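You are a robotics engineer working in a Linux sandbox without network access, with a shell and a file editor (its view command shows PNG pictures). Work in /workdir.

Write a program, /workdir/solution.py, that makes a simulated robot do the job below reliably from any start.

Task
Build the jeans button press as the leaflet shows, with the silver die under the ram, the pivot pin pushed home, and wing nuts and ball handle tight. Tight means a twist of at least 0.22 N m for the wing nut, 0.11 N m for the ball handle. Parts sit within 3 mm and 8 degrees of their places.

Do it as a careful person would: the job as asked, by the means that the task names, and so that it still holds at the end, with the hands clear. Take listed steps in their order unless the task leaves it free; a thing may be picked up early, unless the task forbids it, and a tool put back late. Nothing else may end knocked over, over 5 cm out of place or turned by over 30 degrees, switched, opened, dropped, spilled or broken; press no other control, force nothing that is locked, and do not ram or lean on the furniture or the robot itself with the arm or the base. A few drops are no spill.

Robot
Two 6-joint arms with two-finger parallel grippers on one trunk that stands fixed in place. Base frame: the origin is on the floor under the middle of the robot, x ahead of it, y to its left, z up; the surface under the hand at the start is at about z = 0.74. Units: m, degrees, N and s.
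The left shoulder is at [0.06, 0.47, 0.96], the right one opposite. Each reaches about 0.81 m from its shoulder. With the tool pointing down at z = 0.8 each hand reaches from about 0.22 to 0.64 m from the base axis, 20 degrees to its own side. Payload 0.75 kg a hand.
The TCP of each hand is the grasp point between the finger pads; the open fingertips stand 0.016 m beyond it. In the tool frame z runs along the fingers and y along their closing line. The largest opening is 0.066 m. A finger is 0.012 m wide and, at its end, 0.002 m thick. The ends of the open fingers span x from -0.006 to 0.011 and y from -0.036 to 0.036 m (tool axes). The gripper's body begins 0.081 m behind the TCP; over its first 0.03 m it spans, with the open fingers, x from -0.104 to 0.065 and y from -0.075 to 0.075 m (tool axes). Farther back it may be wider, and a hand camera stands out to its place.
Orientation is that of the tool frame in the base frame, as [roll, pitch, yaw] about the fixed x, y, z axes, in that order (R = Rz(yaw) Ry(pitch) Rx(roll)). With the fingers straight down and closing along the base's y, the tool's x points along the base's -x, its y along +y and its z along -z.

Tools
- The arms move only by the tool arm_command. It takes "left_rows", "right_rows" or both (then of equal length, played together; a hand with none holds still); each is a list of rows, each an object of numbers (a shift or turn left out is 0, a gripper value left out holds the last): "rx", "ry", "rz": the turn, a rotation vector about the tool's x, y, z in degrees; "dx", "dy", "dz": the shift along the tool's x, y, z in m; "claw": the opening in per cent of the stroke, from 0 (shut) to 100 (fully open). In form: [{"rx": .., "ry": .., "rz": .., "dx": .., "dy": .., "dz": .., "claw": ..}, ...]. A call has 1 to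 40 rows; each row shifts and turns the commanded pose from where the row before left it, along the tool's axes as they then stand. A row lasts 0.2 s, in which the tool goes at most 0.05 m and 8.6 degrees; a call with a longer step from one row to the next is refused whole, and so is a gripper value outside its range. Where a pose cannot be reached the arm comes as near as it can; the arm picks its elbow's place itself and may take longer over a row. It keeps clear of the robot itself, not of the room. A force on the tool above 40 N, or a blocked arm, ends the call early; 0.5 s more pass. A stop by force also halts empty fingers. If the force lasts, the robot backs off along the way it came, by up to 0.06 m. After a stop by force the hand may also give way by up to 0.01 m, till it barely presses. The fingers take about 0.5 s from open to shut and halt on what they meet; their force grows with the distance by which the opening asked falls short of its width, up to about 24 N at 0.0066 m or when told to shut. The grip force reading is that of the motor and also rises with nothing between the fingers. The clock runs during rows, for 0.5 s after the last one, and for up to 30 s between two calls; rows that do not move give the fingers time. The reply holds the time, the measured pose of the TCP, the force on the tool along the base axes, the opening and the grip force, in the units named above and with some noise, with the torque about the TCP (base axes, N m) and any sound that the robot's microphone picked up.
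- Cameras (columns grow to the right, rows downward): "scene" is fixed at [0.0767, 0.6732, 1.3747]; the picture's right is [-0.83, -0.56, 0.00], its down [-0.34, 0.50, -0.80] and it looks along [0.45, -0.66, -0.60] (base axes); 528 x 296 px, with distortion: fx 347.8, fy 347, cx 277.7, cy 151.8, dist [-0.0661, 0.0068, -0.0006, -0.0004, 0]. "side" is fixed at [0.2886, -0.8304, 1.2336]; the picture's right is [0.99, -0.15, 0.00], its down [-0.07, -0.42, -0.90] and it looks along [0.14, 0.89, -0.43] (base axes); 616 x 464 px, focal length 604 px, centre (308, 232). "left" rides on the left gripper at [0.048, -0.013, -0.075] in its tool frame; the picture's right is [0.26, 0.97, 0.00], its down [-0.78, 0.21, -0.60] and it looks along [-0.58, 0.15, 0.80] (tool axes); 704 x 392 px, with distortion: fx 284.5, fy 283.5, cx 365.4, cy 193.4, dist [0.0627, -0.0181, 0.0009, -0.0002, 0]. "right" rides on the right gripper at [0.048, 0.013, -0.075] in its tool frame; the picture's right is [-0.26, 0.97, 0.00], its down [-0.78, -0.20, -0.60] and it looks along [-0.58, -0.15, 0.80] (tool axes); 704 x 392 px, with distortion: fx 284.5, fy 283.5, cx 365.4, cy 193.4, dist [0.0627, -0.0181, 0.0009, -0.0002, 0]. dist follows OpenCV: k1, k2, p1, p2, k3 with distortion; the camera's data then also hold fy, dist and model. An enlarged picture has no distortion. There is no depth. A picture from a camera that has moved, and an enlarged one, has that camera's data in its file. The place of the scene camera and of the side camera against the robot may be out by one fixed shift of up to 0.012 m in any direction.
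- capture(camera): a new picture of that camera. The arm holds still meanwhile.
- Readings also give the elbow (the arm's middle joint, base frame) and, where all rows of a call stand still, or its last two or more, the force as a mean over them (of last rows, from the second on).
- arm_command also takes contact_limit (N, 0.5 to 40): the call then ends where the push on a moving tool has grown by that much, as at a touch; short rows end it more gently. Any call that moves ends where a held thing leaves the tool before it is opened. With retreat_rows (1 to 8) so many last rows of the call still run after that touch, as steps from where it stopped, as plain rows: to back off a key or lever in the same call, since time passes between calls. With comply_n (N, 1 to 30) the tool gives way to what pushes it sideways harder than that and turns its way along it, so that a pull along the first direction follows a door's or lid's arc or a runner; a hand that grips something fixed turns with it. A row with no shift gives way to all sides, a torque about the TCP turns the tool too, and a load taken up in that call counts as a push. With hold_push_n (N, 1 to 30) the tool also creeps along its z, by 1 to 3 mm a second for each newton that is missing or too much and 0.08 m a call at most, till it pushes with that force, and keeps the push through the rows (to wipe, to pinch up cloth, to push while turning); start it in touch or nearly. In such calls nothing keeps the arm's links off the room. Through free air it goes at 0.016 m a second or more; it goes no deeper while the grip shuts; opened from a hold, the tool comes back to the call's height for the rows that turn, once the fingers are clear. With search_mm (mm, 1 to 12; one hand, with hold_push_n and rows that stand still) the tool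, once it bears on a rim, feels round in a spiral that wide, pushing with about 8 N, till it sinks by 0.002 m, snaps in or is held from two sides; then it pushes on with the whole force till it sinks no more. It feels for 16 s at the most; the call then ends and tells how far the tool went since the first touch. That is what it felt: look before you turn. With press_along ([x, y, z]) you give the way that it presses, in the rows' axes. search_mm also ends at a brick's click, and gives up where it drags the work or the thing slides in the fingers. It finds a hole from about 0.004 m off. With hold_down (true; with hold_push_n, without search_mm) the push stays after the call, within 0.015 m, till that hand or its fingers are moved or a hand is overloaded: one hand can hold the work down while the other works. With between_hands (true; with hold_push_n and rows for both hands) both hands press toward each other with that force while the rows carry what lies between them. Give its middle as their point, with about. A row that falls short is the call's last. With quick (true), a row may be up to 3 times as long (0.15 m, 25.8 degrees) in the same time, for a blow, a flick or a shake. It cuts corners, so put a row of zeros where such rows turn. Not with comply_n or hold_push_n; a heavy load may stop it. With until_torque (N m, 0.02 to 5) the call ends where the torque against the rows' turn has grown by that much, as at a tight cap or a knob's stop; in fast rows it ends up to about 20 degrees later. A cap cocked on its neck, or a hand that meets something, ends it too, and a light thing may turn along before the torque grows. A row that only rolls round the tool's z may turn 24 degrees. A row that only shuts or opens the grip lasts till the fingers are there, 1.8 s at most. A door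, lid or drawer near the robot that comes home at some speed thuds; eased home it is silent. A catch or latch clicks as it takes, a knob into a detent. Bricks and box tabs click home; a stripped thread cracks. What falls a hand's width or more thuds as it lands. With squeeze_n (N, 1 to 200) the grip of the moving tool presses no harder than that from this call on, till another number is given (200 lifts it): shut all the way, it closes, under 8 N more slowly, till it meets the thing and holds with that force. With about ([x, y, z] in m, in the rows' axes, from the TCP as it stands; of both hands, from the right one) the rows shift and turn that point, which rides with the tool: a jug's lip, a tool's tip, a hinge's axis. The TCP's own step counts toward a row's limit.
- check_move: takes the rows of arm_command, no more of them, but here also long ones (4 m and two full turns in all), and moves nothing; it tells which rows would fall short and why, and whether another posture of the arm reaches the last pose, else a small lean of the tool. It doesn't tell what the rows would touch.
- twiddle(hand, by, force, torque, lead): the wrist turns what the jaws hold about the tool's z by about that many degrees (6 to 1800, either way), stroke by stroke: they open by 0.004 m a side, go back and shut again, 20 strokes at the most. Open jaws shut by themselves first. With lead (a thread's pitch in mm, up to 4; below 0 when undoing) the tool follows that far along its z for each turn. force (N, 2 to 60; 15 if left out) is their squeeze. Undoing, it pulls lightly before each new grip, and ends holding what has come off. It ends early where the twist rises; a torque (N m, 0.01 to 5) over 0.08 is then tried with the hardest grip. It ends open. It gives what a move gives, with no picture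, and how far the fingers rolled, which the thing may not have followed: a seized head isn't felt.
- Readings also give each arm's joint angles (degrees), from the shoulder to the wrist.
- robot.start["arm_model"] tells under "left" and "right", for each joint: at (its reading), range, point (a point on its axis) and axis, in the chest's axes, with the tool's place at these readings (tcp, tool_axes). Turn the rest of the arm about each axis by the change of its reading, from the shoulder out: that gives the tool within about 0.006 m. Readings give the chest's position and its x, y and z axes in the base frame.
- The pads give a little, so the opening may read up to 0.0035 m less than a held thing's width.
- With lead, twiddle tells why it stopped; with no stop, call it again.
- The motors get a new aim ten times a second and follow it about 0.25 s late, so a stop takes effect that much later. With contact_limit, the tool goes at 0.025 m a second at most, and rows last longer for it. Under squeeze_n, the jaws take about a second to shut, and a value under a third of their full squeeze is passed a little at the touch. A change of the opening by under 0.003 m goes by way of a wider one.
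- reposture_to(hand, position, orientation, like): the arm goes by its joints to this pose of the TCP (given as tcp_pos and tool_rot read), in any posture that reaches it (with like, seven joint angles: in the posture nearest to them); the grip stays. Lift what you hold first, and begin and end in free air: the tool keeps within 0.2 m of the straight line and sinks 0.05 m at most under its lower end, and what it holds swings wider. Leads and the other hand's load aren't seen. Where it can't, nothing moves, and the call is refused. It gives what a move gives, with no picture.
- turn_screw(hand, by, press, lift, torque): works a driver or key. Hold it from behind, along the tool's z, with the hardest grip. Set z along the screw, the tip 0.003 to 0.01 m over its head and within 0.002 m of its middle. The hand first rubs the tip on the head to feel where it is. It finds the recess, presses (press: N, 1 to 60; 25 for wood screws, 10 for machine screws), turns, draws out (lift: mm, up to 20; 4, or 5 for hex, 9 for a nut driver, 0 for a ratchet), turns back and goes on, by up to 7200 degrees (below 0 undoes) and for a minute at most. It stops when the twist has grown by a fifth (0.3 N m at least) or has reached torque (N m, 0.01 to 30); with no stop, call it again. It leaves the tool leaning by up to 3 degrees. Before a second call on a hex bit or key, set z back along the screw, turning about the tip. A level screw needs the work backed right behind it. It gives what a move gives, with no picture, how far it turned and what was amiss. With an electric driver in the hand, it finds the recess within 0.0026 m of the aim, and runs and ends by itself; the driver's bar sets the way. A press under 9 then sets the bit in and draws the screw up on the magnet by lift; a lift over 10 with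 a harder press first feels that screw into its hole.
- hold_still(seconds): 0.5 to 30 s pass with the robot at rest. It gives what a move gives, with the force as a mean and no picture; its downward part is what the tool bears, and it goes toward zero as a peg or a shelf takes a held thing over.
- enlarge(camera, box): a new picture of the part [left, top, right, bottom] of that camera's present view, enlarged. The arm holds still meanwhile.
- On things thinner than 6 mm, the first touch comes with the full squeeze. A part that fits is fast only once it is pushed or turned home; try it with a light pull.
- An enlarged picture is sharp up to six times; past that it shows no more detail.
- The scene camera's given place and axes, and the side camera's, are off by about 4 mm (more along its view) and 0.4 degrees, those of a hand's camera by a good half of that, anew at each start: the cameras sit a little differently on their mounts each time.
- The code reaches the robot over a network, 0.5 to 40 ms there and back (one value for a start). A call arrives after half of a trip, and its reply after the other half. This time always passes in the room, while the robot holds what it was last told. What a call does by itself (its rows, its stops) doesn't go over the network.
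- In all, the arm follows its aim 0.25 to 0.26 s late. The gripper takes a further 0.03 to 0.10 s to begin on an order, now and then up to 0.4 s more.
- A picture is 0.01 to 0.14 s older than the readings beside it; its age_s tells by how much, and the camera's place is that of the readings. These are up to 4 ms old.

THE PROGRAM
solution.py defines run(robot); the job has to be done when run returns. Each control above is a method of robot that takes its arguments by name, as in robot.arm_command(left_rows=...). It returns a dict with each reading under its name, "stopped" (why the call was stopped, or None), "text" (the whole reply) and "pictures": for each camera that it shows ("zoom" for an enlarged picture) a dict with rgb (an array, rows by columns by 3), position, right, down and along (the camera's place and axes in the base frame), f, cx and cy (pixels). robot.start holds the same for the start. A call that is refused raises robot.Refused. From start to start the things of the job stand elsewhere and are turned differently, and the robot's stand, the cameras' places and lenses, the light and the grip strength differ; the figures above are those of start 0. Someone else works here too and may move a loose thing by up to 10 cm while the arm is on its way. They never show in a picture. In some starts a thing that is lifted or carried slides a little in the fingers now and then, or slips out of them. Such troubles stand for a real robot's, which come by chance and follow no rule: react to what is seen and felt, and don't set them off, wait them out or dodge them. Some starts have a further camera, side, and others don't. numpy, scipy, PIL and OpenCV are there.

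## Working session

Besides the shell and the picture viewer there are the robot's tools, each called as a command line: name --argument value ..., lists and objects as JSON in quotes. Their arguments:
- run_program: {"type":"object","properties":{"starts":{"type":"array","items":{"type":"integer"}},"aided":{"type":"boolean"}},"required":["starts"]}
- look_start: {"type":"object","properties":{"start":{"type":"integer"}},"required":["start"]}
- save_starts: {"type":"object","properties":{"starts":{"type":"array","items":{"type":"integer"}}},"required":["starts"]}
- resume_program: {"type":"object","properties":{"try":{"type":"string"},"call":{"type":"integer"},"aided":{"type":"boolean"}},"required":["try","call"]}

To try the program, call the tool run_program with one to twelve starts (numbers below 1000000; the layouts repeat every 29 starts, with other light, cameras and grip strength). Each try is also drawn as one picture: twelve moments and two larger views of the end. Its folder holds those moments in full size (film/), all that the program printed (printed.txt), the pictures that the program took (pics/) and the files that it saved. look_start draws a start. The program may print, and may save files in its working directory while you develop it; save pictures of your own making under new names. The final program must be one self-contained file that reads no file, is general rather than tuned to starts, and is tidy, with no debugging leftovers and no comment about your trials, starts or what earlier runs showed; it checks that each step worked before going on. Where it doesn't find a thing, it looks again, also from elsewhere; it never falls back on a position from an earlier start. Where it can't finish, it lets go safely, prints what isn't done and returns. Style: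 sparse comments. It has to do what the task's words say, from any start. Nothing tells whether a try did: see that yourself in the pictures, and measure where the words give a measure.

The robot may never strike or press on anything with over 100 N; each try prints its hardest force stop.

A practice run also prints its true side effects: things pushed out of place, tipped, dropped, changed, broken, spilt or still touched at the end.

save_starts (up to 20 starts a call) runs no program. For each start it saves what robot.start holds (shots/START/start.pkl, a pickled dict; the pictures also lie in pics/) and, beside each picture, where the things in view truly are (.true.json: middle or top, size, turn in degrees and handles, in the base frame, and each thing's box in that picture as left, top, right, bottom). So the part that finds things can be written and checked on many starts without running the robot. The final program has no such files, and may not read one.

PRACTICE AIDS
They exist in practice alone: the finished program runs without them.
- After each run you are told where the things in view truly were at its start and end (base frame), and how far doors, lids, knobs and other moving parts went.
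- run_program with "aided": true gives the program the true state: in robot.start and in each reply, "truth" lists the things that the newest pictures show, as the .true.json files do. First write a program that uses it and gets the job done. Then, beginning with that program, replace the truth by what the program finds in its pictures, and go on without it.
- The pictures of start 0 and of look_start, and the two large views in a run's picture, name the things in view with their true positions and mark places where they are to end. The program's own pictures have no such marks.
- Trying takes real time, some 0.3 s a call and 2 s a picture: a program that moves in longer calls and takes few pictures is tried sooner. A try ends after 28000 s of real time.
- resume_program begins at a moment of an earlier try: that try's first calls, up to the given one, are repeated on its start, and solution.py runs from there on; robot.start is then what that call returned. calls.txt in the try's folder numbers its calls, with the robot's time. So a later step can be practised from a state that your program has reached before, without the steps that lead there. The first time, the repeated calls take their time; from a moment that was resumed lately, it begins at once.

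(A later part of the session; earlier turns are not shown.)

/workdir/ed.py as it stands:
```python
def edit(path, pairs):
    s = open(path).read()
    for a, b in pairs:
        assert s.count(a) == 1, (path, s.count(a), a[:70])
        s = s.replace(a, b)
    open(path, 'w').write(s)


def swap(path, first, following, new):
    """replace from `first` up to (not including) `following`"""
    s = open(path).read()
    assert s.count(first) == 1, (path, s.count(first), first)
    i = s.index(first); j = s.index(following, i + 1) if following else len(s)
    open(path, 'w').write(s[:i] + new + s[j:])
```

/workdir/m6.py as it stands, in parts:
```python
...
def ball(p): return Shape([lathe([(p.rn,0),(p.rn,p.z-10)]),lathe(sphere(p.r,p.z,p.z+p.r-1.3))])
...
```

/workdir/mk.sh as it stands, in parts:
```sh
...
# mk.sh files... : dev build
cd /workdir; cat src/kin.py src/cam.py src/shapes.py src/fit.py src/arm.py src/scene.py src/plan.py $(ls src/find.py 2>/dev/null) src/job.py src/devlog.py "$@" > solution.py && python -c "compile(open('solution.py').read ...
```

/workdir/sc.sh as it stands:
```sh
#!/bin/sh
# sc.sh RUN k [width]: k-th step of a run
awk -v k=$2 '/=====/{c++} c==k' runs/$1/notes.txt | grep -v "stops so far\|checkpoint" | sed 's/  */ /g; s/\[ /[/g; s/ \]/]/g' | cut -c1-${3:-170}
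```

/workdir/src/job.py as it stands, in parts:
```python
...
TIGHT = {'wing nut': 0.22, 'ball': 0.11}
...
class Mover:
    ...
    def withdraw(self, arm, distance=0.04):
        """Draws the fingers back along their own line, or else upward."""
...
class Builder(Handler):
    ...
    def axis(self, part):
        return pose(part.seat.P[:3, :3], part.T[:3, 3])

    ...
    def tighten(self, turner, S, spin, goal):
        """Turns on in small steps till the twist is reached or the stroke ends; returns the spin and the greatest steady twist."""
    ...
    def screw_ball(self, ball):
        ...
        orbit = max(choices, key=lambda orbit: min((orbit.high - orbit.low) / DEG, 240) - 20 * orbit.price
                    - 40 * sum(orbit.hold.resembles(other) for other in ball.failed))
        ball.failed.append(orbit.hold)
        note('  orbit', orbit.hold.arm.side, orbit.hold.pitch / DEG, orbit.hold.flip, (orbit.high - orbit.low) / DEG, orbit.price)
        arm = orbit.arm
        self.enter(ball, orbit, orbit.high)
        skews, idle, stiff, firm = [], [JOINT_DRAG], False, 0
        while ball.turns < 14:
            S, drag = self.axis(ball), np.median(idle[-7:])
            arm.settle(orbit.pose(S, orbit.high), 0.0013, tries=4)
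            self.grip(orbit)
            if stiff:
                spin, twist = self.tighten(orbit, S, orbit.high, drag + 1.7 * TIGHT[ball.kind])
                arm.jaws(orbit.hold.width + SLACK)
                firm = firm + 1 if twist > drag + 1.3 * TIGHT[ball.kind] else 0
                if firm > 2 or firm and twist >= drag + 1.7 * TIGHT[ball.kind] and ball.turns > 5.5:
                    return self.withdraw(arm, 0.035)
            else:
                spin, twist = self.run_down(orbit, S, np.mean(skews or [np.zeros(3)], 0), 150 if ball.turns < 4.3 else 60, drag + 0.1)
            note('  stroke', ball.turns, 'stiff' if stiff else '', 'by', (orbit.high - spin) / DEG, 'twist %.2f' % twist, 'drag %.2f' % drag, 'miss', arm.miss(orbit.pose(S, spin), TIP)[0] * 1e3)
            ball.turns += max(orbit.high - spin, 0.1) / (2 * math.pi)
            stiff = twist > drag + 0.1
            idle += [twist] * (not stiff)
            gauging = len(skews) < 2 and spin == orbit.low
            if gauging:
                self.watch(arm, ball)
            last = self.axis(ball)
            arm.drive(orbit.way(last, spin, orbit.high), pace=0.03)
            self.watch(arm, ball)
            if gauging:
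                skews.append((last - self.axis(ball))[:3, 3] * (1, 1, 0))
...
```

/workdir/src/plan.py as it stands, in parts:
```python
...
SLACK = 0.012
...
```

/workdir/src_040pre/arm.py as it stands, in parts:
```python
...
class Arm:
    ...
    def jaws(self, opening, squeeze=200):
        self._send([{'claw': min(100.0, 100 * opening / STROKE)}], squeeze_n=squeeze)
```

```bash
cd /workdir && export OMP_NUM_THREADS=1 && python - <<'EOF'
from ed import edit
edit('src/job.py',[
("""            S, drag = self.axis(ball), np.median(idle[-7:])
""","""            S, drag = self.axis(ball), np.clip(np.median(idle[-7:]), 0.03, 0.12)
"""),
("""                spin, twist = self.tighten(orbit, S, orbit.high, drag + 1.7 * TIGHT[ball.kind])
                arm.jaws(orbit.hold.width + SLACK)
                firm = firm + 1 if twist > drag + 1.3 * TIGHT[ball.kind] else 0
                if firm > 2 or firm and twist >= drag + 1.7 * TIGHT[ball.kind] and ball.turns > 5.5:
                    return self.withdraw(arm, 0.035)
""","""                goal = drag + 2 * TIGHT[ball.kind]
                spin, twist = self.tighten(orbit, S, orbit.high, goal)
                arm.jaws(orbit.hold.width + SLACK)
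                firm = firm + (3 if twist >= goal else 1) if twist > drag + 1.3 * TIGHT[ball.kind] else 0
                if firm > (2 if ball.turns > 5.3 else 8):
                    return self.withdraw(arm, 0.035)
"""),
("""            stiff = twist > drag + 0.1
""","""            stiff = twist > drag + 0.1 or ball.turns > 7.5
"""),
])
EOF
./mk.sh exp/full.py && rm -rf src_040 && cp -r src src_040
```

```text
(no output)
```

run_program --starts '[321,323,325,328,330,333,336,337,322,334,324,320]' --aided true

```text
start 321: the program ran to its end; ended at 1644 s after 1051 calls; force stops 0; side effects: none; picture: runs/040_start321/film.png
truly, at the start (base frame, m): press frame middle [0.593, -0.291, 0.831], turned 164.0 degrees; washer middle [0.322, 0.125, 0.755], turned -90.0 degrees; washer middle [0.322, 0.075, 0.755], turned -90.0 degrees; button die middle [0.504, 0.226, 0.759], turned 164.0 degrees; rivet die middle [0.329, 0.285, 0.759], turned -59.0 degrees; eyelet die middle [0.278, 0.059, 0.759], turned 173.0 degrees; return spring middle [0.565, 0.152, 0.759], turned -71.0 degrees; press ram middle [0.57, -0.096, 0.789], turned 41.0 degrees; press lever middle [0.384, 0.028, 0.756], turned -90.0 degrees; pivot pin middle [0.378, -0.16, 0.754], turned -90.0 degrees; wing nut middle [0.351, 0.209, 0.755], turned 70.0 degrees; wing nut middle [0.306, -0.248, 0.755], turned 68.0 degrees; ball handle middle [0.317, -0.303, 0.763], turned -42.0 degrees; press base middle [0.479, 0.03, 0.765], turned -90.0 degrees; grey project board middle [0.482, 0.03, 0.758], turned -90.0 degrees
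truly, at the end (base frame, m): press frame middle [0.494, 0.028, 0.851], turned -89.0 degrees; washer middle [0.493, 0.113, 0.777], turned 92.0 degrees; washer middle [0.494, -0.057, 0.777], turned -96.0 degrees; button die middle [0.493, 0.058, 0.779], turned -91.0 degrees; rivet die middle [0.445, 0.078, 0.769], turned 167.0 degrees; eyelet die middle [0.446, 0.018, 0.769], turned 60.0 degrees; return spring middle [0.493, 0.058, 0.889], turned -23.0 degrees; press ram middle [0.494, 0.058, 0.871], turned -30.0 degrees; press lever middle [0.493, 0.068, 0.924], turned -89.0 degrees; pivot pin middle [0.484, -0.001, 0.924], turned -87.0 degrees; wing nut middle [0.493, 0.113, 0.787], turned -153.0 degrees; wing nut middle [0.494, -0.057, 0.787], turned 108.0 degrees; ball handle middle [0.492, 0.14, 0.939], turned -117.0 degrees
undone []

start 323: the program ran to its end; ended at 2167 s after 1438 calls; force stops 0; side effects: none; picture: runs/040_start323/film.png
truly, at the start (base frame, m): press frame middle [0.58, -0.312, 0.831], turned -165.0 degrees; washer middle [0.322, -0.025, 0.755], turned -90.0 degrees; washer middle [0.322, -0.075, 0.755], turned -90.0 degrees; button die middle [0.286, 0.006, 0.759], turned -108.0 degrees; rivet die middle [0.342, -0.11, 0.759], turned 119.0 degrees; eyelet die middle [0.559, 0.041, 0.759], turned -8.0 degrees; return spring middle [0.448, 0.067, 0.759], turned 140.0 degrees; press ram middle [0.656, -0.01, 0.789], turned 79.0 degrees; press lever middle [0.604, -0.112, 0.756], turned 124.0 degrees; pivot pin middle [0.378, -0.31, 0.754], turned -90.0 degrees; wing nut middle [0.438, -0.338, 0.755], turned -20.0 degrees; wing nut middle [0.331, -0.516, 0.749], turned -27.0 degrees; ball handle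 middle [0.373, -0.364, 0.763], turned -155.0 degrees; press base middle [0.479, -0.12, 0.765], turned -90.0 degrees; grey project board middle [0.482, -0.12, 0.758], turned -90.0 degrees
truly, at the end (base frame, m): press frame middle [0.491, -0.126, 0.851], turned -90.0 degrees; washer middle [0.491, -0.042, 0.777], turned 112.0 degrees; washer middle [0.491, -0.212, 0.777], turned -100.0 degrees; button die middle [0.491, -0.096, 0.779], turned 146.0 degrees; rivet die middle [0.443, -0.076, 0.769], turned -78.0 degrees; eyelet die middle [0.443, -0.137, 0.769], turned -83.0 degrees; return spring middle [0.491, -0.095, 0.889], turned 90.0 degrees; press ram middle [0.491, -0.096, 0.871], turned 31.0 degrees; press lever middle [0.491, -0.086, 0.924], turned -90.0 degrees; pivot pin middle [0.481, -0.155, 0.924], turned -89.0 degrees; wing nut middle [0.49, -0.041, 0.787], turned -167.0 degrees; wing nut middle [0.491, -0.211, 0.787], turned -56.0 degrees; ball handle middle [0.49, -0.014, 0.94], turned 136.0 degrees
undone []

start 325: the program ran to its end; ended at 1947 s after 1330 calls; force stops 0; side effects: none; picture: runs/040_start325/film.png
truly, at the start (base frame, m): press frame middle [0.633, -0.218, 0.831], turned 99.0 degrees; washer middle [0.372, 0.125, 0.755], turned -90.0 degrees; washer middle [0.372, 0.075, 0.755], turned -90.0 degrees; button die middle [0.388, 0.394, 0.751], turned 180.0 degrees; rivet die middle [0.525, 0.24, 0.759], turned -104.0 degrees; eyelet die middle [0.659, 0.278, 0.759], turned 78.0 degrees; return spring middle [0.376, 0.291, 0.759], turned 113.0 degrees; press ram middle [0.33, 0.251, 0.789], turned -64.0 degrees; press lever middle [0.448, 0.104, 0.756], turned -92.0 degrees; pivot pin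 middle [0.428, -0.16, 0.754], turned -90.0 degrees; wing nut middle [0.344, -0.144, 0.755], turned 96.0 degrees; wing nut middle [0.547, -0.381, 0.749], turned -101.0 degrees; ball handle middle [0.538, -0.163, 0.763], turned 39.0 degrees; press base middle [0.529, 0.03, 0.765], turned -90.0 degrees; grey project board middle [0.532, 0.03, 0.758], turned -90.0 degrees
truly, at the end (base frame, m): press frame middle [0.561, 0.032, 0.851], turned -87.0 degrees; washer middle [0.555, 0.116, 0.777], turned 91.0 degrees; washer middle [0.566, -0.054, 0.777], turned -168.0 degrees; button die middle [0.56, 0.061, 0.779], turned 106.0 degrees; rivet die middle [0.51, 0.078, 0.769], turned -168.0 degrees; eyelet die middle [0.513, 0.018, 0.769], turned 67.0 degrees; return spring middle [0.559, 0.062, 0.889], turned -53.0 degrees; press ram middle [0.559, 0.062, 0.871], turned 105.0 degrees; press lever middle [0.559, 0.071, 0.924], turned -87.0 degrees; pivot pin middle [0.555, 0.002, 0.924], turned -84.0 degrees; wing nut middle [0.555, 0.116, 0.787], turned 101.0 degrees; wing nut middle [0.566, -0.054, 0.787], turned 111.0 degrees; ball handle middle [0.555, 0.143, 0.94], turned 107.0 degrees
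undone []

start 328: the program ran to its end; ended at 1717 s after 1051 calls; force stops 0; side effects: none; picture: runs/040_start328/film.png
truly, at the start (base frame, m): press frame middle [0.46, -0.392, 0.831], turned 89.0 degrees; washer middle [0.372, 0.025, 0.755], turned -90.0 degrees; washer middle [0.372, -0.025, 0.755], turned -90.0 degrees; button die middle [0.373, 0.232, 0.759], turned 164.0 degrees; rivet die middle [0.327, 0.193, 0.759], turned 31.0 degrees; eyelet die middle [0.567, 0.297, 0.749], turned -1.0 degrees; return spring middle [0.518, 0.152, 0.759], turned -121.0 degrees; press ram middle [0.633, 0.166, 0.789], turned 14.0 degrees; press lever middle [0.435, -0.05, 0.756], turned -76.0 degrees; pivot pin middle [0.428, -0.26, 0.754], turned -90.0 degrees; wing nut middle [0.614, 0.023, 0.755], turned -118.0 degrees; wing nut middle [0.602, -0.38, 0.755], turned -115.0 degrees; ball handle middle [0.355, -0.28, 0.763], turned -118.0 degrees; press base middle [0.529, -0.07, 0.765], turned -90.0 degrees; grey project board middle [0.532, -0.07, 0.758], turned -90.0 degrees
truly, at the end (base frame, m): press frame middle [0.547, -0.072, 0.851], turned -88.0 degrees; washer middle [0.544, 0.013, 0.777], turned -26.0 degrees; washer middle [0.55, -0.157, 0.777], turned -84.0 degrees; button die middle [0.546, -0.043, 0.779], turned 44.0 degrees; rivet die middle [0.498, -0.024, 0.769], turned 167.0 degrees; eyelet die middle [0.5, -0.084, 0.769], turned -178.0 degrees; return spring middle [0.546, -0.042, 0.889], turned -75.0 degrees; press ram middle [0.547, -0.042, 0.871], turned -53.0 degrees; press lever middle [0.549, -0.03, 0.924], turned -90.0 degrees; pivot pin middle [0.456, -0.103, 0.761], turned -127.0 degrees;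 wing nut middle [0.544, 0.013, 0.787], turned -114.0 degrees; wing nut middle [0.55, -0.157, 0.787], turned 108.0 degrees; ball handle middle [0.356, -0.28, 0.763], turned -118.0 degrees
setback: the pin is not in the fork
undone ['pin']

start 330: the program ran to its end; ended at 2006 s after 1378 calls; force stops 0; side effects: none; picture: runs/040_start330/film.png
truly, at the start (base frame, m): press frame middle [0.449, -0.447, 0.831], turned -162.0 degrees; washer middle [0.322, -0.025, 0.755], turned -90.0 degrees; washer middle [0.322, -0.075, 0.755], turned -90.0 degrees; button die middle [0.426, 0.191, 0.757], turned -1.0 degrees; rivet die middle [0.372, 0.04, 0.759], turned -29.0 degrees; eyelet die middle [0.548, 0.23, 0.753], turned -140.0 degrees; return spring middle [0.604, -0.062, 0.759], turned -111.0 degrees; press ram middle [0.324, 0.144, 0.789], turned 67.0 degrees; press lever middle [0.351, -0.088, 0.756], turned -90.0 degrees; pivot pin middle [0.378, -0.31, 0.754], turned -90.0 degrees; wing nut middle [0.283, -0.175, 0.755], turned -115.0 degrees; wing nut middle [0.289, -0.004, 0.755], turned -78.0 degrees; ball handle middle [0.307, -0.279, 0.763], turned 1.0 degrees; press base middle [0.479, -0.12, 0.765], turned -90.0 degrees; grey project board middle [0.482, -0.12, 0.758], turned -90.0 degrees
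truly, at the end (base frame, m): press frame middle [0.492, -0.129, 0.851], turned -88.0 degrees; washer middle [0.489, -0.044, 0.777], turned 172.0 degrees; washer middle [0.493, -0.214, 0.777], turned 64.0 degrees; button die middle [0.491, -0.1, 0.779], turned -149.0 degrees; rivet die middle [0.442, -0.08, 0.769], turned -135.0 degrees; eyelet die middle [0.444, -0.14, 0.769], turned -86.0 degrees; return spring middle [0.49, -0.099, 0.889], turned -126.0 degrees; press ram middle [0.491, -0.099, 0.871], turned 11.0 degrees; press lever middle [0.491, -0.09, 0.924], turned -89.0 degrees; pivot pin middle [0.485, -0.159, 0.924], turned -88.0 degrees; wing nut middle [0.494, -0.214, 0.787], turned -64.0 degrees; wing nut middle [0.489, -0.044, 0.787], turned 60.0 degrees; ball handle middle [0.489, -0.018, 0.94], turned 156.0 degrees
undone []

start 333: the program ran to its end; ended at 1808 s after 1104 calls; force stops 0; side effects: none; picture: runs/040_start333/film.png
truly, at the start (base frame, m): press frame middle [0.591, -0.33, 0.83], turned 125.0 degrees; washer middle [0.322, 0.125, 0.755], turned -90.0 degrees; button die middle [0.58, 0.314, 0.759], turned -42.0 degrees; rivet die middle [0.644, 0.3, 0.759], turned -110.0 degrees; eyelet die middle [0.646, 0.257, 0.759], turned -66.0 degrees; return spring middle [0.616, 0.18, 0.759], turned 24.0 degrees; press ram middle [0.391, 0.435, 0.783], turned -54.0 degrees; press lever middle [0.369, 0.159, 0.756], turned -102.0 degrees; pivot pin middle [0.378, -0.16, 0.754], turned -90.0 degrees; wing nut middle [0.385, -0.198, 0.755], turned 158.0 degrees; wing nut middle [0.372, -0.022, 0.755], turned 171.0 degrees; ball handle middle [0.305, -0.172, 0.763], turned -126.0 degrees; press base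 middle [0.479, 0.03, 0.765], turned -90.0 degrees; grey project board middle [0.482, 0.03, 0.758], turned -90.0 degrees
truly, at the end (base frame, m): press frame middle [0.493, 0.025, 0.851], turned -90.0 degrees; washer middle [0.495, 0.11, 0.777], turned 119.0 degrees; washer middle [0.492, -0.059, 0.777], turned -89.0 degrees; button die middle [0.493, 0.054, 0.779], turned 36.0 degrees; rivet die middle [0.445, 0.077, 0.769], turned -116.0 degrees; eyelet die middle [0.444, 0.016, 0.769], turned -21.0 degrees; return spring middle [0.493, 0.056, 0.889], turned 56.0 degrees; press ram middle [0.493, 0.055, 0.871], turned 18.0 degrees; press lever middle [0.493, 0.063, 0.924], turned -90.0 degrees; pivot pin middle [0.484, -0.005, 0.924], turned -88.0 degrees; wing nut middle [0.492, -0.06, 0.787], turned 105.0 degrees; wing nut middle [0.494, 0.11, 0.787], turned -155.0 degrees; ball handle middle [0.494, 0.135, 0.94], turned -86.0 degrees
setback: the wing nut is not where it was
undone []

start 336: the program ran to its end; ended at 1927 s after 1367 calls; force stops 0; side effects: none; picture: runs/040_start336/film.png
truly, at the start (base frame, m): press frame middle [0.416, -0.494, 0.829], turned -169.0 degrees; washer middle [0.272, -0.025, 0.755], turned -90.0 degrees; washer middle [0.272, -0.075, 0.755], turned -90.0 degrees; button die middle [0.456, 0.192, 0.759], turned 172.0 degrees; rivet die middle [0.508, 0.143, 0.755], turned -88.0 degrees; eyelet die middle [0.528, 0.011, 0.759], turned 33.0 degrees; return spring middle [0.364, 0.079, 0.759], turned 153.0 degrees; press ram middle [0.592, -0.101, 0.789], turned -179.0 degrees; press lever middle [0.334, -0.122, 0.756], turned -90.0 degrees; pivot pin middle [0.328, -0.31, 0.754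], turned -90.0 degrees; wing nut middle [0.531, -0.187, 0.755], turned 17.0 degrees; wing nut middle [0.515, -0.242, 0.755], turned 154.0 degrees; ball handle middle [0.443, -0.337, 0.763], turned 44.0 degrees; press base middle [0.429, -0.12, 0.765], turned -90.0 degrees; grey project board middle [0.432, -0.12, 0.758], turned -90.0 degrees; button press leaflet middle [0.753, -0.056, 0.873], turned -90.0 degrees
truly, at the end (base frame, m): press frame middle [0.441, -0.124, 0.851], turned -90.0 degrees; washer middle [0.441, -0.04, 0.777], turned 126.0 degrees; washer middle [0.442, -0.21, 0.777], turned -127.0 degrees; button die middle [0.441, -0.094, 0.779], turned -141.0 degrees; rivet die middle [0.392, -0.075, 0.769], turned -144.0 degrees; eyelet die middle [0.394, -0.136, 0.769], turned 7.0 degrees; return spring middle [0.441, -0.093, 0.889], turned 39.0 degrees; press ram middle [0.441, -0.094, 0.871], turned 143.0 degrees; press lever middle [0.441, -0.084, 0.924], turned -90.0 degrees; pivot pin middle [0.432, -0.153, 0.924], turned -90.0 degrees; wing nut middle [0.44, -0.04, 0.787], turned -133.0 degrees; wing nut middle [0.442, -0.21, 0.787], turned -166.0 degrees; ball handle middle [0.44, -0.012, 0.939], turned -58.0 degrees
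undone []

start 337: the program ran to its end; ended at 2208 s after 1538 calls; force stops 0; side effects: none; picture: runs/040_start337/film.png
truly, at the start (base frame, m): press frame middle [0.466, -0.41, 0.829], turned 116.0 degrees; washer middle [0.372, 0.075, 0.755], turned -90.0 degrees; washer middle [0.372, 0.025, 0.755], turned -90.0 degrees; button die middle [0.615, 0.221, 0.759], turned 12.0 degrees; rivet die middle [0.707, 0.144, 0.759], turned 95.0 degrees; eyelet die middle [0.538, 0.33, 0.753], turned 35.0 degrees; return spring middle [0.395, -0.147, 0.759], turned 139.0 degrees; press ram middle [0.633, 0.096, 0.789], turned 162.0 degrees; press lever middle [0.63, -0.193, 0.756], turned 159.0 degrees; pivot pin middle [0.428, -0.21, 0.754], turned -90.0 degrees; wing nut middle [0.386, -0.018, 0.755], turned -97.0 degrees; wing nut middle [0.422, 0.114, 0.755], turned -83.0 degrees; ball handle middle [0.341, -0.249, 0.763], turned 123.0 degrees; press base middle [0.529, -0.02, 0.765], turned -90.0 degrees; grey project board middle [0.532, -0.02, 0.758], turned -90.0 degrees
truly, at the end (base frame, m): press frame middle [0.538, -0.025, 0.851], turned -91.0 degrees; washer middle [0.539, 0.06, 0.777], turned -29.0 degrees; washer middle [0.538, -0.111, 0.777], turned -120.0 degrees; button die middle [0.539, 0.006, 0.779], turned 14.0 degrees; rivet die middle [0.491, 0.025, 0.769], turned 125.0 degrees; eyelet die middle [0.491, -0.035, 0.769], turned 112.0 degrees; return spring middle [0.539, 0.006, 0.889], turned -166.0 degrees; press ram middle [0.539, 0.006, 0.871], turned 165.0 degrees; press lever middle [0.538, 0.015, 0.924], turned -90.0 degrees; pivot pin middle [0.53, -0.053, 0.924], turned -88.0 degrees; wing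 nut middle [0.538, -0.11, 0.787], turned 85.0 degrees; wing nut middle [0.539, 0.06, 0.787], turned -110.0 degrees; ball handle middle [0.539, 0.087, 0.94], turned 2.0 degrees
setback: the lever has shifted too far in the fingers
setback: the lever has shifted too far in the fingers
setback: the press is not where it was
undone []

start 322: the program ran to its end; ended at 1909 s after 1248 calls; force stops 0; side effects: none; picture: runs/040_start322/film.png
truly, at the start (base frame, m): press frame middle [0.547, -0.111, 0.831], turned 170.0 degrees; washer middle [0.322, 0.225, 0.755], turned -90.0 degrees; washer middle [0.322, 0.175, 0.755], turned -90.0 degrees; button die middle [0.595, 0.118, 0.759], turned -76.0 degrees; rivet die middle [0.293, 0.295, 0.759], turned 71.0 degrees; eyelet die middle [0.554, 0.432, 0.759], turned -85.0 degrees; return spring middle [0.274, 0.176, 0.759], turned 129.0 degrees; press ram middle [0.415, 0.302, 0.789], turned 3.0 degrees; press lever middle [0.384, 0.128, 0.756], turned -90.0 degrees; pivot pin middle [0.378, -0.06, 0.754], turned -90.0 degrees; wing nut middle [0.285, -0.044, 0.755], turned 63.0 degrees; wing nut middle [0.496, -0.262, 0.749], turned 80.0 degrees; ball handle middle [0.285, -0.123, 0.763], turned 103.0 degrees; press base middle [0.479, 0.13, 0.765], turned -90.0 degrees; grey project board middle [0.482, 0.13, 0.758], turned -90.0 degrees
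truly, at the end (base frame, m): press frame middle [0.487, 0.116, 0.851], turned -94.0 degrees; washer middle [0.493, 0.2, 0.777], turned -65.0 degrees; washer middle [0.48, 0.031, 0.777], turned 162.0 degrees; button die middle [0.49, 0.146, 0.779], turned 7.0 degrees; rivet die middle [0.442, 0.169, 0.769], turned -88.0 degrees; eyelet die middle [0.438, 0.109, 0.769], turned 62.0 degrees; return spring middle [0.489, 0.146, 0.889], turned -151.0 degrees; press ram middle [0.489, 0.146, 0.871], turned 41.0 degrees; press lever middle [0.49, 0.156, 0.924], turned -95.0 degrees; pivot pin middle [0.476, 0.088, 0.924], turned -92.0 degrees; wing nut middle [0.493, 0.2, 0.787], turned 73.0 degrees; wing nut middle [0.479, 0.031, 0.787], turned -82.0 degrees; ball handle middle [0.495, 0.228, 0.939], turned 164.0 degrees
setback: something is in the way
setback: stopped in row 8 (left hand): the held thing left the tool; the commanded pose is now the measured one
undone ['wing nut']

start 334: the program ran to its end; ended at 2014 s after 1205 calls; force stops 0; side effects: none; picture: runs/040_start334/film.png
truly, at the start (base frame, m): press frame middle [0.514, -0.255, 0.829], turned 88.0 degrees; washer middle [0.322, 0.225, 0.755], turned -90.0 degrees; washer middle [0.322, 0.175, 0.755], turned -90.0 degrees; button die middle [0.648, 0.213, 0.759], turned -38.0 degrees; rivet die middle [0.571, 0.19, 0.759], turned -1.0 degrees; eyelet die middle [0.656, 0.265, 0.759], turned -24.0 degrees; return spring middle [0.402, 0.347, 0.759], turned 155.0 degrees; press ram middle [0.485, 0.353, 0.789], turned 24.0 degrees; press lever middle [0.284, 0.062, 0.756], turned 90.0 degrees; pivot pin middle [0.378, -0.06, 0.754], turned -90.0 degrees; wing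 nut middle [0.303, -0.232, 0.746], turned 175.0 degrees; wing nut middle [0.273, 0.214, 0.755], turned 59.0 degrees; ball handle middle [0.313, -0.091, 0.763], turned -61.0 degrees; press base middle [0.479, 0.13, 0.765], turned -90.0 degrees; grey project board middle [0.482, 0.13, 0.758], turned -90.0 degrees
truly, at the end (base frame, m): press frame middle [0.494, 0.124, 0.851], turned -91.0 degrees; washer middle [0.495, 0.21, 0.777], turned 119.0 degrees; washer middle [0.492, 0.04, 0.777], turned 175.0 degrees; button die middle [0.495, 0.155, 0.779], turned -82.0 degrees; rivet die middle [0.446, 0.175, 0.769], turned 88.0 degrees; eyelet die middle [0.446, 0.116, 0.769], turned -12.0 degrees; return spring middle [0.494, 0.154, 0.889], turned -102.0 degrees; press ram middle [0.494, 0.155, 0.871], turned -151.0 degrees; press lever middle [0.493, 0.164, 0.924], turned -90.0 degrees; pivot pin middle [0.485, 0.096, 0.924], turned -89.0 degrees; wing nut middle [0.373, -0.161, 0.752], turned -41.0 degrees; wing nut middle [0.495, 0.21, 0.787], turned -131.0 degrees; ball handle middle [0.494, 0.236, 0.94], turned 84.0 degrees
setback: the wing nut is not where it was
setback: the wing nut is not where it was
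setback: out of reach
undone ['wing nut']

start 324: the program ran to its end; ended at 2053 s after 1375 calls; force stops 0; side effects: none; picture: runs/040_start324/film.png
truly, at the start (base frame, m): press frame middle [0.537, -0.362, 0.831], turned -81.0 degrees; washer middle [0.322, -0.025, 0.755], turned -90.0 degrees; washer middle [0.322, -0.075, 0.755], turned -90.0 degrees; button die middle [0.286, -0.106, 0.759], turned 83.0 degrees; rivet die middle [0.599, 0.126, 0.755], turned -11.0 degrees; eyelet die middle [0.59, 0.039, 0.759], turned -19.0 degrees; return spring middle [0.508, 0.035, 0.759], turned -130.0 degrees; press ram middle [0.517, 0.083, 0.789], turned -55.0 degrees; press lever middle [0.372, -0.041, 0.756], turned -106.0 degrees; pivot pin middle [0.378, -0.31, 0.754], turned -90.0 degrees; wing nut middle [0.429, 0.103, 0.755], turned 137.0 degrees; wing nut middle [0.28, -0.065, 0.755], turned -18.0 degrees; ball handle middle [0.36, -0.263, 0.763], turned 4.0 degrees; press base middle [0.479, -0.12, 0.765], turned -90.0 degrees; grey project board middle [0.482, -0.12, 0.758], turned -90.0 degrees
truly, at the end (base frame, m): press frame middle [0.492, -0.123, 0.851], turned -89.0 degrees; washer middle [0.491, -0.038, 0.777], turned 164.0 degrees; washer middle [0.494, -0.208, 0.777], turned 81.0 degrees; button die middle [0.491, -0.093, 0.779], turned -7.0 degrees; rivet die middle [0.443, -0.073, 0.769], turned -150.0 degrees; eyelet die middle [0.443, -0.134, 0.769], turned -35.0 degrees; return spring middle [0.491, -0.093, 0.889], turned -158.0 degrees; press ram middle [0.491, -0.093, 0.871], turned -144.0 degrees; press lever middle [0.49, -0.084, 0.924], turned -88.0 degrees; pivot pin middle [0.485,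 -0.152, 0.924], turned -88.0 degrees; wing nut middle [0.49, -0.038, 0.787], turned 56.0 degrees; wing nut middle [0.493, -0.208, 0.787], turned -91.0 degrees; ball handle middle [0.488, -0.012, 0.94], turned -97.0 degrees
undone []

start 320: the program ran to its end; ended at 2063 s after 1364 calls; force stops 0; side effects: none; picture: runs/040_start320/film.png
truly, at the start (base frame, m): press frame middle [0.491, -0.358, 0.831], turned 162.0 degrees; washer middle [0.372, 0.025, 0.755], turned -90.0 degrees; washer middle [0.372, -0.025, 0.755], turned -90.0 degrees; button die middle [0.413, 0.17, 0.759], turned -73.0 degrees; rivet die middle [0.342, 0.127, 0.759], turned -137.0 degrees; eyelet die middle [0.339, 0.063, 0.759], turned 146.0 degrees; return spring middle [0.588, 0.08, 0.759], turned -1.0 degrees; press ram middle [0.663, 0.195, 0.789], turned -29.0 degrees; press lever middle [0.647, -0.057, 0.756], turned -67.0 degrees; pivot pin middle [0.428, -0.26, 0.754], turned -90.0 degrees; wing nut middle [0.396, -0.211, 0.755], turned -163.0 degrees; wing nut middle [0.441, 0.0, 0.755], turned -74.0 degrees; ball handle middle [0.581, -0.247, 0.763], turned 165.0 degrees; press base middle [0.529, -0.07, 0.765], turned -90.0 degrees; grey project board middle [0.532, -0.07, 0.758], turned -90.0 degrees
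truly, at the end (base frame, m): press frame middle [0.545, -0.076, 0.851], turned -91.0 degrees; washer middle [0.546, 0.009, 0.777], turned 142.0 degrees; washer middle [0.543, -0.161, 0.777], turned -93.0 degrees; button die middle [0.545, -0.046, 0.779], turned 31.0 degrees; rivet die middle [0.497, -0.024, 0.769], turned -2.0 degrees; eyelet die middle [0.496, -0.085, 0.769], turned 64.0 degrees; return spring middle [0.546, -0.045, 0.889], turned -46.0 degrees; press ram middle [0.546, -0.046, 0.871], turned -103.0 degrees; press lever middle [0.544, -0.036, 0.924], turned -90.0 degrees; pivot pin middle [0.536, -0.104, 0.924], turned -99.0 degrees; wing nut middle [0.543, -0.16, 0.787], turned 100.0 degrees; wing nut middle [0.545, 0.01, 0.787], turned -107.0 degrees; ball handle middle [0.544, 0.036, 0.94], turned 145.0 degrees
setback: the pin is not in the fork
undone []
```

```bash
cd /workdir; for r in 320 321 322 323 324 325 328 330 333 334 336 337; do echo -n "$r: "; grep -E "=====" runs/040_start$r/notes.txt | awk '{printf "%s ", $NF}'; echo; done; for r in 320 321 323 324 325 330 333 336 337 322 334; do echo "== $r"; grep -E "  pin |pinch|TRUE pin|shove|lever along|lever off" runs/040_start$r/notes.txt | cut -c1-75 | sed 's/  */ /g' | tr '\n' ';' | cut -c1-1500; echo; done
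```

```text
320: 123 209 257 308 608 960 1010 1052 1103 1163 1228 1273 1536 2022 
321: 64 184 225 266 538 886 938 980 1035 1090 1161 1212 1293 1625 
322: 67 215 257 308 614 1147 1203 1240 1297 1333 1398 1486 1592 1873 
323: 300 435 489 541 867 1190 1240 1291 1349 1395 1446 1498 1611 2118 
324: 130 255 303 344 667 1144 1197 1258 1305 1362 1416 1461 1532 1975 
325: 120 288 342 391 694 1017 1066 1109 1152 1196 1278 1311 1408 1859 
328: 216 306 366 410 723 1107 1152 1196 1239 1273 1330 1378 
330: 132 193 247 296 613 1063 1118 1172 1233 1280 1348 1438 1508 1953 
333: 109 214 262 306 690 1029 1083 1120 1175 1229 1286 1320 1408 1745 
334: 168 302 341 390 667 1203 1244 1297 1341 1386 1441 1480 1555 1982 
336: 68 179 230 275 618 1004 1044 1131 1177 1234 1302 1348 1416 1881 
337: 169 249 306 354 657 1054 1098 1143 1192 1240 1297 1604 1700 2138 
== 320
[883] lever along -5.45;[909] lever along -1.2;[938] TRUE pin [ 29.7 -50.4 158. ] yaw 1 tilt 90 | base [531. -71. 765.];[941] pin not seen 0;[945] pin not seen 0;[950] pin not seen 0;[955] pin not seen 0;[975] lever along -1.66;[1000] lever along -0.233;[1026] TRUE pin [ 30.6 -48.4 160. ] yaw 15 tilt 90 | base [531. -71. 765;[1029] pin [-0.3 -0.6 5.3] 0.791;[1029] TRUE pin [ 29. -11.4 158. ] yaw -59 tilt 92 | base [531. -71. 76;[1047] pinch 45.9;[1053] pin [-0.2 -1.6 0.5] 0.82;[1053] TRUE pin [ 28.9 -6.4 158. ] yaw -8 tilt 92 | base [531. -71. 765;[1329] TRUE pin [ 28.9 -7.4 158. ] yaw -8 tilt 92 | base [531. -70. 765;[1329] lever off 2.14;[1356] TRUE pin [ 28.9 -7.4 158. ] yaw -8 tilt 92 | base [531. -70. 765;[1356] lever off -0.471;[1359] pin not seen 0;[1363] pin [-0.8 -1. 1. ] 0.797;[1363] TRUE pin [ 28.9 -7.4 158. ] yaw -8 tilt 92 | base [531. -70. 765;

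== 321
[817] lever along 1.21;[852] TRUE pin [ 31. -48. 159.] yaw 1 tilt 90 | base [481. 32. 765.] -9;[855] pin [-0.2 -1.2 5.1] 0.726;[855] TRUE pin [ 29. -12. 158.] yaw 2 tilt 92 | base [481. 32. 765.] -9;[871] pinch 46.6;[877] pin [ 0.5 -1.7 0.9] 0.78;[877] TRUE pin [ 29. -8. 158.] yaw 3 tilt 92 | base [481. 32. 765.] -9;[1047] TRUE pin [ 29. -10. 158.] yaw 3 tilt 92 | base [481. 33. 765.] -;[1047] lever off -0.881;[1050] pin [-0.6 -1.5 2.3] 0.753;[1050] TRUE pin [ 29. -10. 158.] yaw 3 tilt 92 | base [481. 33. 765.] -;

== 323
[979] lever along 2.26;[1002] lever along -0.559;[1029] TRUE pin [ 30. -52. 160.] yaw 1 tilt 90 | base [ 478. -121. 765.;[1032] pin [-0.3 -1.4 5.3] 0.701;[1032] TRUE pin [ 29. -13. 158.] yaw 0 tilt 92 | base [ 478. -121. 765.;[1046] pinch 46.2;[1052] pin [-0.2 -1.2 0.2] 0.837;[1052] TRUE pin [ 29. -8. 158.] yaw 0 tilt 92 | base [ 478. -121. 765.;[1405] TRUE pin [ 29. -10. 158.] yaw 1 tilt 92 | base [ 478. -121. 765.;[1405] lever off 4.13;[1434] TRUE pin [ 29. -10. 158.] yaw 1 tilt 92 | base [ 478. -121. 765.;[1434] lever off 0.0589;[1437] pin [-0.2 -0.1 2.3] 0.772;[1437] TRUE pin [ 29. -10. 158.] yaw 1 tilt 92 | base [ 478. -121. 765.;

== 324
[1039] lever along 0.388;[1064] TRUE pin [ 30.3 -53.6 159. ] yaw 0 tilt 90 | base [ 479. -119. 7;[1067] pin [-0.1 -1.6 5.7] 0.773;[1067] TRUE pin [ 29. -12.6 158. ] yaw 1 tilt 92 | base [ 479. -119. 7;[1079] pinch 45.9;[1085] pin [ 0.4 -1.5 0.7] 0.657;[1085] TRUE pin [ 30.1 -7.6 158. ] yaw 1 tilt 92 | base [ 479. -119. 7;[1320] TRUE pin [ 29. -10.6 158. ] yaw 1 tilt 92 | base [ 479. -118. 7;[1320] lever off 5.76;[1349] TRUE pin [ 29.1 -9.6 158. ] yaw 1 tilt 92 | base [ 478. -118. 7;[1349] lever off -0.291;[1352] pin [-0.6 0. 4.1] 0.758;[1352] TRUE pin [ 29.1 -9.6 158. ] yaw 1 tilt 92 | base [ 478. -118. 7;[1355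] pin [-0.6 -0. 4.2] 0.753;[1355] TRUE pin [ 29.1 -9.6 158. ] yaw 1 tilt 92 | base [ 478. -118. 7;[1368] pinch 46.2;[1374] pin [-0.2 -1.5 0.7] 0.654;[1374] TRUE pin [ 29.1 -6.6 158. ] yaw 1 tilt 92 | base [ 478. -118. 7;

== 325
[930] lever along -0.345;[973] TRUE pin [ 24. -50.5 160. ] yaw 0 tilt 90 | base [534. 30. 765.];[976] pin [ 0.2 -0.9 4.5] 0.797;[976] TRUE pin [ 28. -12.3 157. ] yaw 0 tilt 93 | base [534. 30. 765.];[991] pinch 46.5;[997] pin [ 0.1 -0.8 0.6] 0.783;[997] TRUE pin [ 27.7 -7.3 158. ] yaw 2 tilt 92 | base [534. 30. 765.];[1272] TRUE pin [ 29.6 -19.4 156. ] yaw 15 tilt 98 | base [547. 35. 765;[1272] lever off -2.3;[1296] TRUE pin [ 28.6 -20.4 156. ] yaw 12 tilt 98 | base [547. 35. 765;[1296] lever off 0.555;[1299] pin [ 2.9 -4.6 12.4] 0.691;[1299] TRUE pin [ 28.6 -20.4 156. ] yaw 12 tilt 98 | base [547. 35. 765;[1302] pin [ 2. -3.5 12.4] 0.665;[1302] TRUE pin [ 28.6 -20.4 156. ] yaw 12 tilt 98 | base [547. 35. 765;[1319] pinch 46.5;[1325] pin not seen 0.253;[1329] pin [ 0.1 -1.1 0.4] 0.603;[1329] TRUE pin [ 28.5 -7.3 158. ] yaw 2 tilt 92 | base [547. 35. 765.;

== 330
[1032] lever along -1.21;[1053] TRUE pin [ 33.7 -51.4 159. ] yaw -1 tilt 90 | base [ 479. -124. ;[1056] pin [-0. -1.6 6.7] 0.701;[1056] TRUE pin [ 30. -14.2 157. ] yaw 0 tilt 92 | base [ 479. -124. 7;[1071] pinch 45.7;[1077] pin [-0.1 -1.4 0.5] 0.536;[1077] TRUE pin [ 30.2 -8.2 158. ] yaw 0 tilt 92 | base [ 479. -124. 7;[1347] TRUE pin [ 29.2 -7.2 158. ] yaw 0 tilt 92 | base [ 478. -124. 7;[1347] lever off 4.59;[1374] TRUE pin [ 30.2 -7.2 158. ] yaw 0 tilt 92 | base [ 478. -124. 7;[1374] lever off 0.788;[1377] pin [ 0.2 -0.1 0.9] 0.792;[1377] TRUE pin [ 30.2 -7.2 158. ] yaw 0 tilt 92 | base [ 478. -124. 7;

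== 333
[844] lever along 1.67;[863] lever along 0.263;[893] TRUE pin [ 33.7 -50.3 159. ] yaw 0 tilt 90 | base [480. 30. 765.];[896] pin [-1. -1.4 6.3] 0.601;[896] TRUE pin [ 29. -13.4 157. ] yaw 1 tilt 92 | base [480. 30. 765.];[909] pinch 46.5;[915] pin [-0. -1.5 0.7] 0.788;[915] TRUE pin [ 28.9 -7.4 158. ] yaw 3 tilt 92 | base [480. 30. 765.];[1072] TRUE pin [ 29.9 -8.4 158. ] yaw 3 tilt 92 | base [480. 31. 765.;[1072] lever off 5.29;[1095] TRUE pin [ 30.9 -8.4 158. ] yaw 3 tilt 92 | base [480. 31. 765.;[1095] lever off 0.109;[1097] pin not seen 0;[1102] pin [ 0.3 -1.1 0.9] 0.773;[1102] TRUE pin [ 30.9 -8.4 158. ] yaw 3 tilt 92 | base [480. 31. 765.;

== 336
[942] lever along -0.47;[983] TRUE pin [ 27.3 -50.6 161. ] yaw -1 tilt 90 | base [ 428. -120. 7;[986] pin [-0.1 -1.3 4. ] 0.806;[986] TRUE pin [ 28. -11.6 158. ] yaw -1 tilt 92 | base [ 428. -120. 7;[997] pinch 46;[1003] pin [-0.1 -1.5 0.4] 0.832;[1003] TRUE pin [ 28.1 -7.6 158. ] yaw -1 tilt 92 | base [ 428. -120. ;[1339] TRUE pin [ 28.1 -9.6 158. ] yaw -1 tilt 92 | base [ 428. -120. ;[1339] lever off 4.1;[1363] TRUE pin [ 28.1 -9.6 158. ] yaw -1 tilt 92 | base [ 428. -120. ;[1363] lever off 0.765;[1366] pin [ 0.2 -0.4 2.1] 0.651;[1366] TRUE pin [ 28.1 -9.6 158. ] yaw -1 tilt 92 | base [ 428. -120. ;

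== 337
[1166] lever along 4.51;[1189] lever along 0.222;[1224] TRUE pin [ 32. -51. 155.] yaw -2 tilt 89 | base [526. -21. 765.] ;[1227] pin [ 0.1 -0.6 4.2] 0.797;[1227] TRUE pin [ 28. -12. 158.] yaw 2 tilt 92 | base [526. -21. 765.] -;[1240] pinch 46.6;[1246] pin [-0.4 -1.2 0.4] 0.713;[1246] TRUE pin [ 28. -9. 158.] yaw 2 tilt 92 | base [526. -21. 765.] -;[1480] TRUE pin [ 28. -12. 157.] yaw 2 tilt 92 | base [525. -20. 765.] -;[1480] lever off 4.63;[1508] TRUE pin [ 28. -12. 157.] yaw 2 tilt 92 | base [525. -20. 765.] -;[1508] lever off 1.51;[1510] pin not seen 0;[1514] pin [-0.8 -1.7 4.2] 0.815;[1514] TRUE pin [ 28. -12. 157.] yaw 2 tilt 92 | base [525. -20. 765.] -;[1517] pin [-0.7 -1.4 4.3] 0.819;[1517] TRUE pin [ 28. -12. 157.] yaw 2 tilt 92 | base [525. -20. 765.] -;[1531] pinch 46.5;[1537] pin [-0. -0.8 0.3] 0.752;[1537] TRUE pin [ 28. -8. 158.] yaw 2 tilt 92 | base [525. -20. 765.] -;

== 322
[1001] lever along 2.47;[1021] lever along -0.156;[1064] TRUE pin [ 28.6 -48.7 159. ] yaw -1 tilt 90 | base [473. 122. 765;[1067] pin [ 0.4 -1.5 4.2] 0.794;[1067] TRUE pin [ 29. -11.6 157. ] yaw 2 tilt 92 | base [473. 122. 765.;[1079] pinch 46;[1085] pin [ 0.5 -1.6 0.5] 0.755;[1085] TRUE pin [ 28.7 -7.6 158. ] yaw 2 tilt 92 | base [473. 122. 765.;[1220] TRUE pin [ 27.7 -8.1 158. ] yaw 3 tilt 92 | base [474. 121. 765.;[1220] lever off 5.15;[1244] TRUE pin [ 27.7 -8.1 158. ] yaw 3 tilt 92 | base [474. 121. 765.;[1244] lever off 0.788;[1247] pin [-0.7 -0.9 1.3] 0.793;[1247] TRUE pin [ 27.7 -8.1 158. ] yaw 3 tilt 92 | base [474. 121. 765.;

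== 334
[897] lever along -0.656;[929] TRUE pin [ 32.7 -53.3 155. ] yaw 0 tilt 90 | base [481. 130. 765.];[932] pin [-0. -0.9 5. ] 0.727;[932] TRUE pin [ 29. -12.4 158. ] yaw 3 tilt 92 | base [481. 130. 765.];[947] pinch 46.2;[953] pin [-1. -1.2 0.7] 0.797;[953] TRUE pin [ 28.9 -8.4 158. ] yaw 2 tilt 92 | base [481. 130. 765.];[1182] TRUE pin [ 28.9 -8.4 158. ] yaw 2 tilt 92 | base [481. 130. 765.;[1182] lever off 2.6;[1201] TRUE pin [ 28.9 -8.4 158. ] yaw 2 tilt 92 | base [481. 130. 765.;[1201] lever off -0.702;[1204] pin [-0.6 -1.4 0.4] 0.774;[1204] TRUE pin [ 28.9 -8.4 158. ] yaw 2 tilt 92 | base [481. 130. 765.;
```

```bash
cd /workdir && ./sc.sh 040_start328 12 260 | head -70
```

```text
[885] ===== pin clock 1378
[885] go right 1 [43.2 19.4 66.7 -6.6 61.8 -114.4]
[889] aim [0.1 -1.2 0.5] [0.4 0.1 0.4] 0.668 412 1
[889] aim lever [-0.2 1.6 -1.] [-0.3 -2.6 -0.3] 0.721 621
[889] TRUE lever [-40.6 -1.7 158.] yaw 1 tilt 0 | base [534. -67. 765.] -88
[889] lever along -2.38
[889] go right 1 [-18.6 -31.7 121.2 0.8 91. 0.1]
[890] go left 1 [-22.4 43.6 78.1 -97.2 62.3 -58.7]
[894] aim [0.3 1.7 1.9] [0.2 0.1 0.2] 0.694 316 1
[894] aim frame [-0.1 -0. -0.8] [0. 0. 0.1] 0.745 304
[913] go left 1 [-48.2 18.1 76.5 9.7 42.2 105.]
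[917] aim [-0.3 -2. 1.3] [0.3 -0. -0.1] 0.678 429 1
[917] aim lever [1.2 -6.1 -1.8] [-0.1 0.5 -0.3] 0.833 607
[917] TRUE lever [-36.6 -0.9 158.] yaw 1 tilt 0 | base [534. -67. 765.] -88
[917] lever along 3.81
[917] go left 1 [-24.6 41.1 72.2 -82.5 57. -74.4]
[921] aim [0.9 0.1 0.8] [0.2 0.2 -0.3] 0.726 285 1
[921] aim frame [-0.3 -0.1 -0.1] [-0.1 -0.1 0.3] 0.779 263
[939] go left 1 [-48.6 19.5 74.9 10. 42.5 104.6]
[942] aim [-0.1 -1.8 1.4] [0.3 0. 0.3] 0.7 433 1
[942] aim lever [0.3 4.7 0.1] [0.1 -0.1 -1.4] 0.862 581
[942] TRUE lever [-40.6 0.2 158.] yaw 0 tilt 0 | base [534. -67. 765.] -88
[942] lever along -0.879
[942] plan pin right ((0, 0, 41), (0, 1, 0)) 90 -1 1.14 True
[942] go left 1 [13.3 -33.2 122.3 -1.7 90.8 -4.1]
[943] go right 1 [30.2 26.1 105. 1.2 50.4 -148.8]
[947] fit pin [2.1 -0.4 0.2] [-0. -0.8 -0.7] 0.776 252 1
[959] width 16.8 of 17 off [-0. 0.1 -0.3]
[961] gauge pin [-0.3 -0.1 0.] [-30. 0.8 0.3] 0.798 30
[961] go right 1 [31.2 31.3 73.5 30.2 63.2 -160.3]
[963] gauge pin [0.1 -0. -0.4] [0.4 0.4 -0.2] 0.864 30
[964] aim [0.9 -0.4 0.6] [0. -0. -0.3] 0.831 376 1
[964] aim frame [0. 0. 0.] [0. 0. 0.] 0 0
[972] probe 1.4/6.9T 0.6/7.6 0.3/4.7 0.3/2.8 0.7/0.8 1.1/-0.4 1.2/-2.2 0.8/-3.2 met [0. -1. -0.1] turn [0.6 1.9 2.4]
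[974] press 2.3/0.5 2.2/-2.8 turn [0.2 0.8 0.9]
[976] >> arm_command None heard: thud
[976] let go [-0.8 0.1 -0.] 37
[977] TRUE pin [29.7 -51.2 161.] yaw 0 tilt 91 | base [534. -67. 765.] -88
[979] aim [0.6 -0.8 -0.2] [0.3 0.2 -0.1] 0.721 307 1
[979] aim frame [-0. -0.2 -0.2] [0.1 -0.1 0.2] 0.797 322
[980] pin not seen 0
[980] go right 1 [45.5 9.2 83.5 -11. 56.7 121.9]
[984] aim [-1. -0.8 0.] [0.1 0.1 0.5] 0.711 590 1
[984] aim frame [-0. 0. 0.] [-0.1 -0. 0.2] 0.707 644
[985] pin not seen 0
[985] go right 1 [14.4 24.6 68.1 40. 78.7 -93.6]
[988] aim [1.3 -1.7 -0.3] [0.3 0.2 -0.5] 0.707 368 1
[988] aim frame [-0. -0.2 0.] [-0. 0. 0.1] 0.729 410
[989] pin not seen 0
[989] go right 1 [-18.6 -31.7 121.2 0.8 91. 0.1]
[990] go left 1 [-40.2 30.7 58.2 -25.1 52.5 156.3]
[994] aim [0.2 0.7 1.2] [0.4 0.1 0.4] 0.715 405 1
[994] aim frame [-0. -0. 0.1] [-0.1 0. 0.1] 0.712 469
[995] pin not seen 0
[995] SETBACK the pin is not in the fork 
[996] go left 1 [13.3 -33.2 122.3 -1.7 90.8 -4.1]
[998] go right 1 [39.1 29.2 71.9 -2.5 64.6 -3.]
[1001] go right 2 [12.9 44.5 60.7 46.4 76.3 143.5]
[1004] seek 0 4 missing ['pin'] doubtful [] 4
[1004] go right 2 [47.1 22.8 88.6 -5.4 54.9 6.8]
[1007] go right 1 [-18.6 -31.7 121.2 0.8 91. 0.1]
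[1008] go left 1 [-48.6 32.7 79.3 -13. 35.8 149.1]
[1012] go left 2 [-30.1 29.3 83.6 -34.2 28.6 -46.2]
[1016] go left 1 [13.3 -33.2 122.3 -1.7 90.8 -4.1]
[1017] go right 1 [19.6 55.5 35.8 41.1 70.3 22.9]
[1020] go right 2 [42. 20.4 88. -3.7 57.4 0.8]
[1023] go right 1 [-18.6 -31.7 121.2 0.8 91. 0.1]
[1024] go left 1 [-48.9 39.6 62.6 -10.8 45.3 146.]
[1028] go left 1 [-48.7 26.4 83.4 1.1 84.5 -154.7]
[1032] go left 1 [-51.9 -10.6 134.1 6.3 42.9 -12.4]
```

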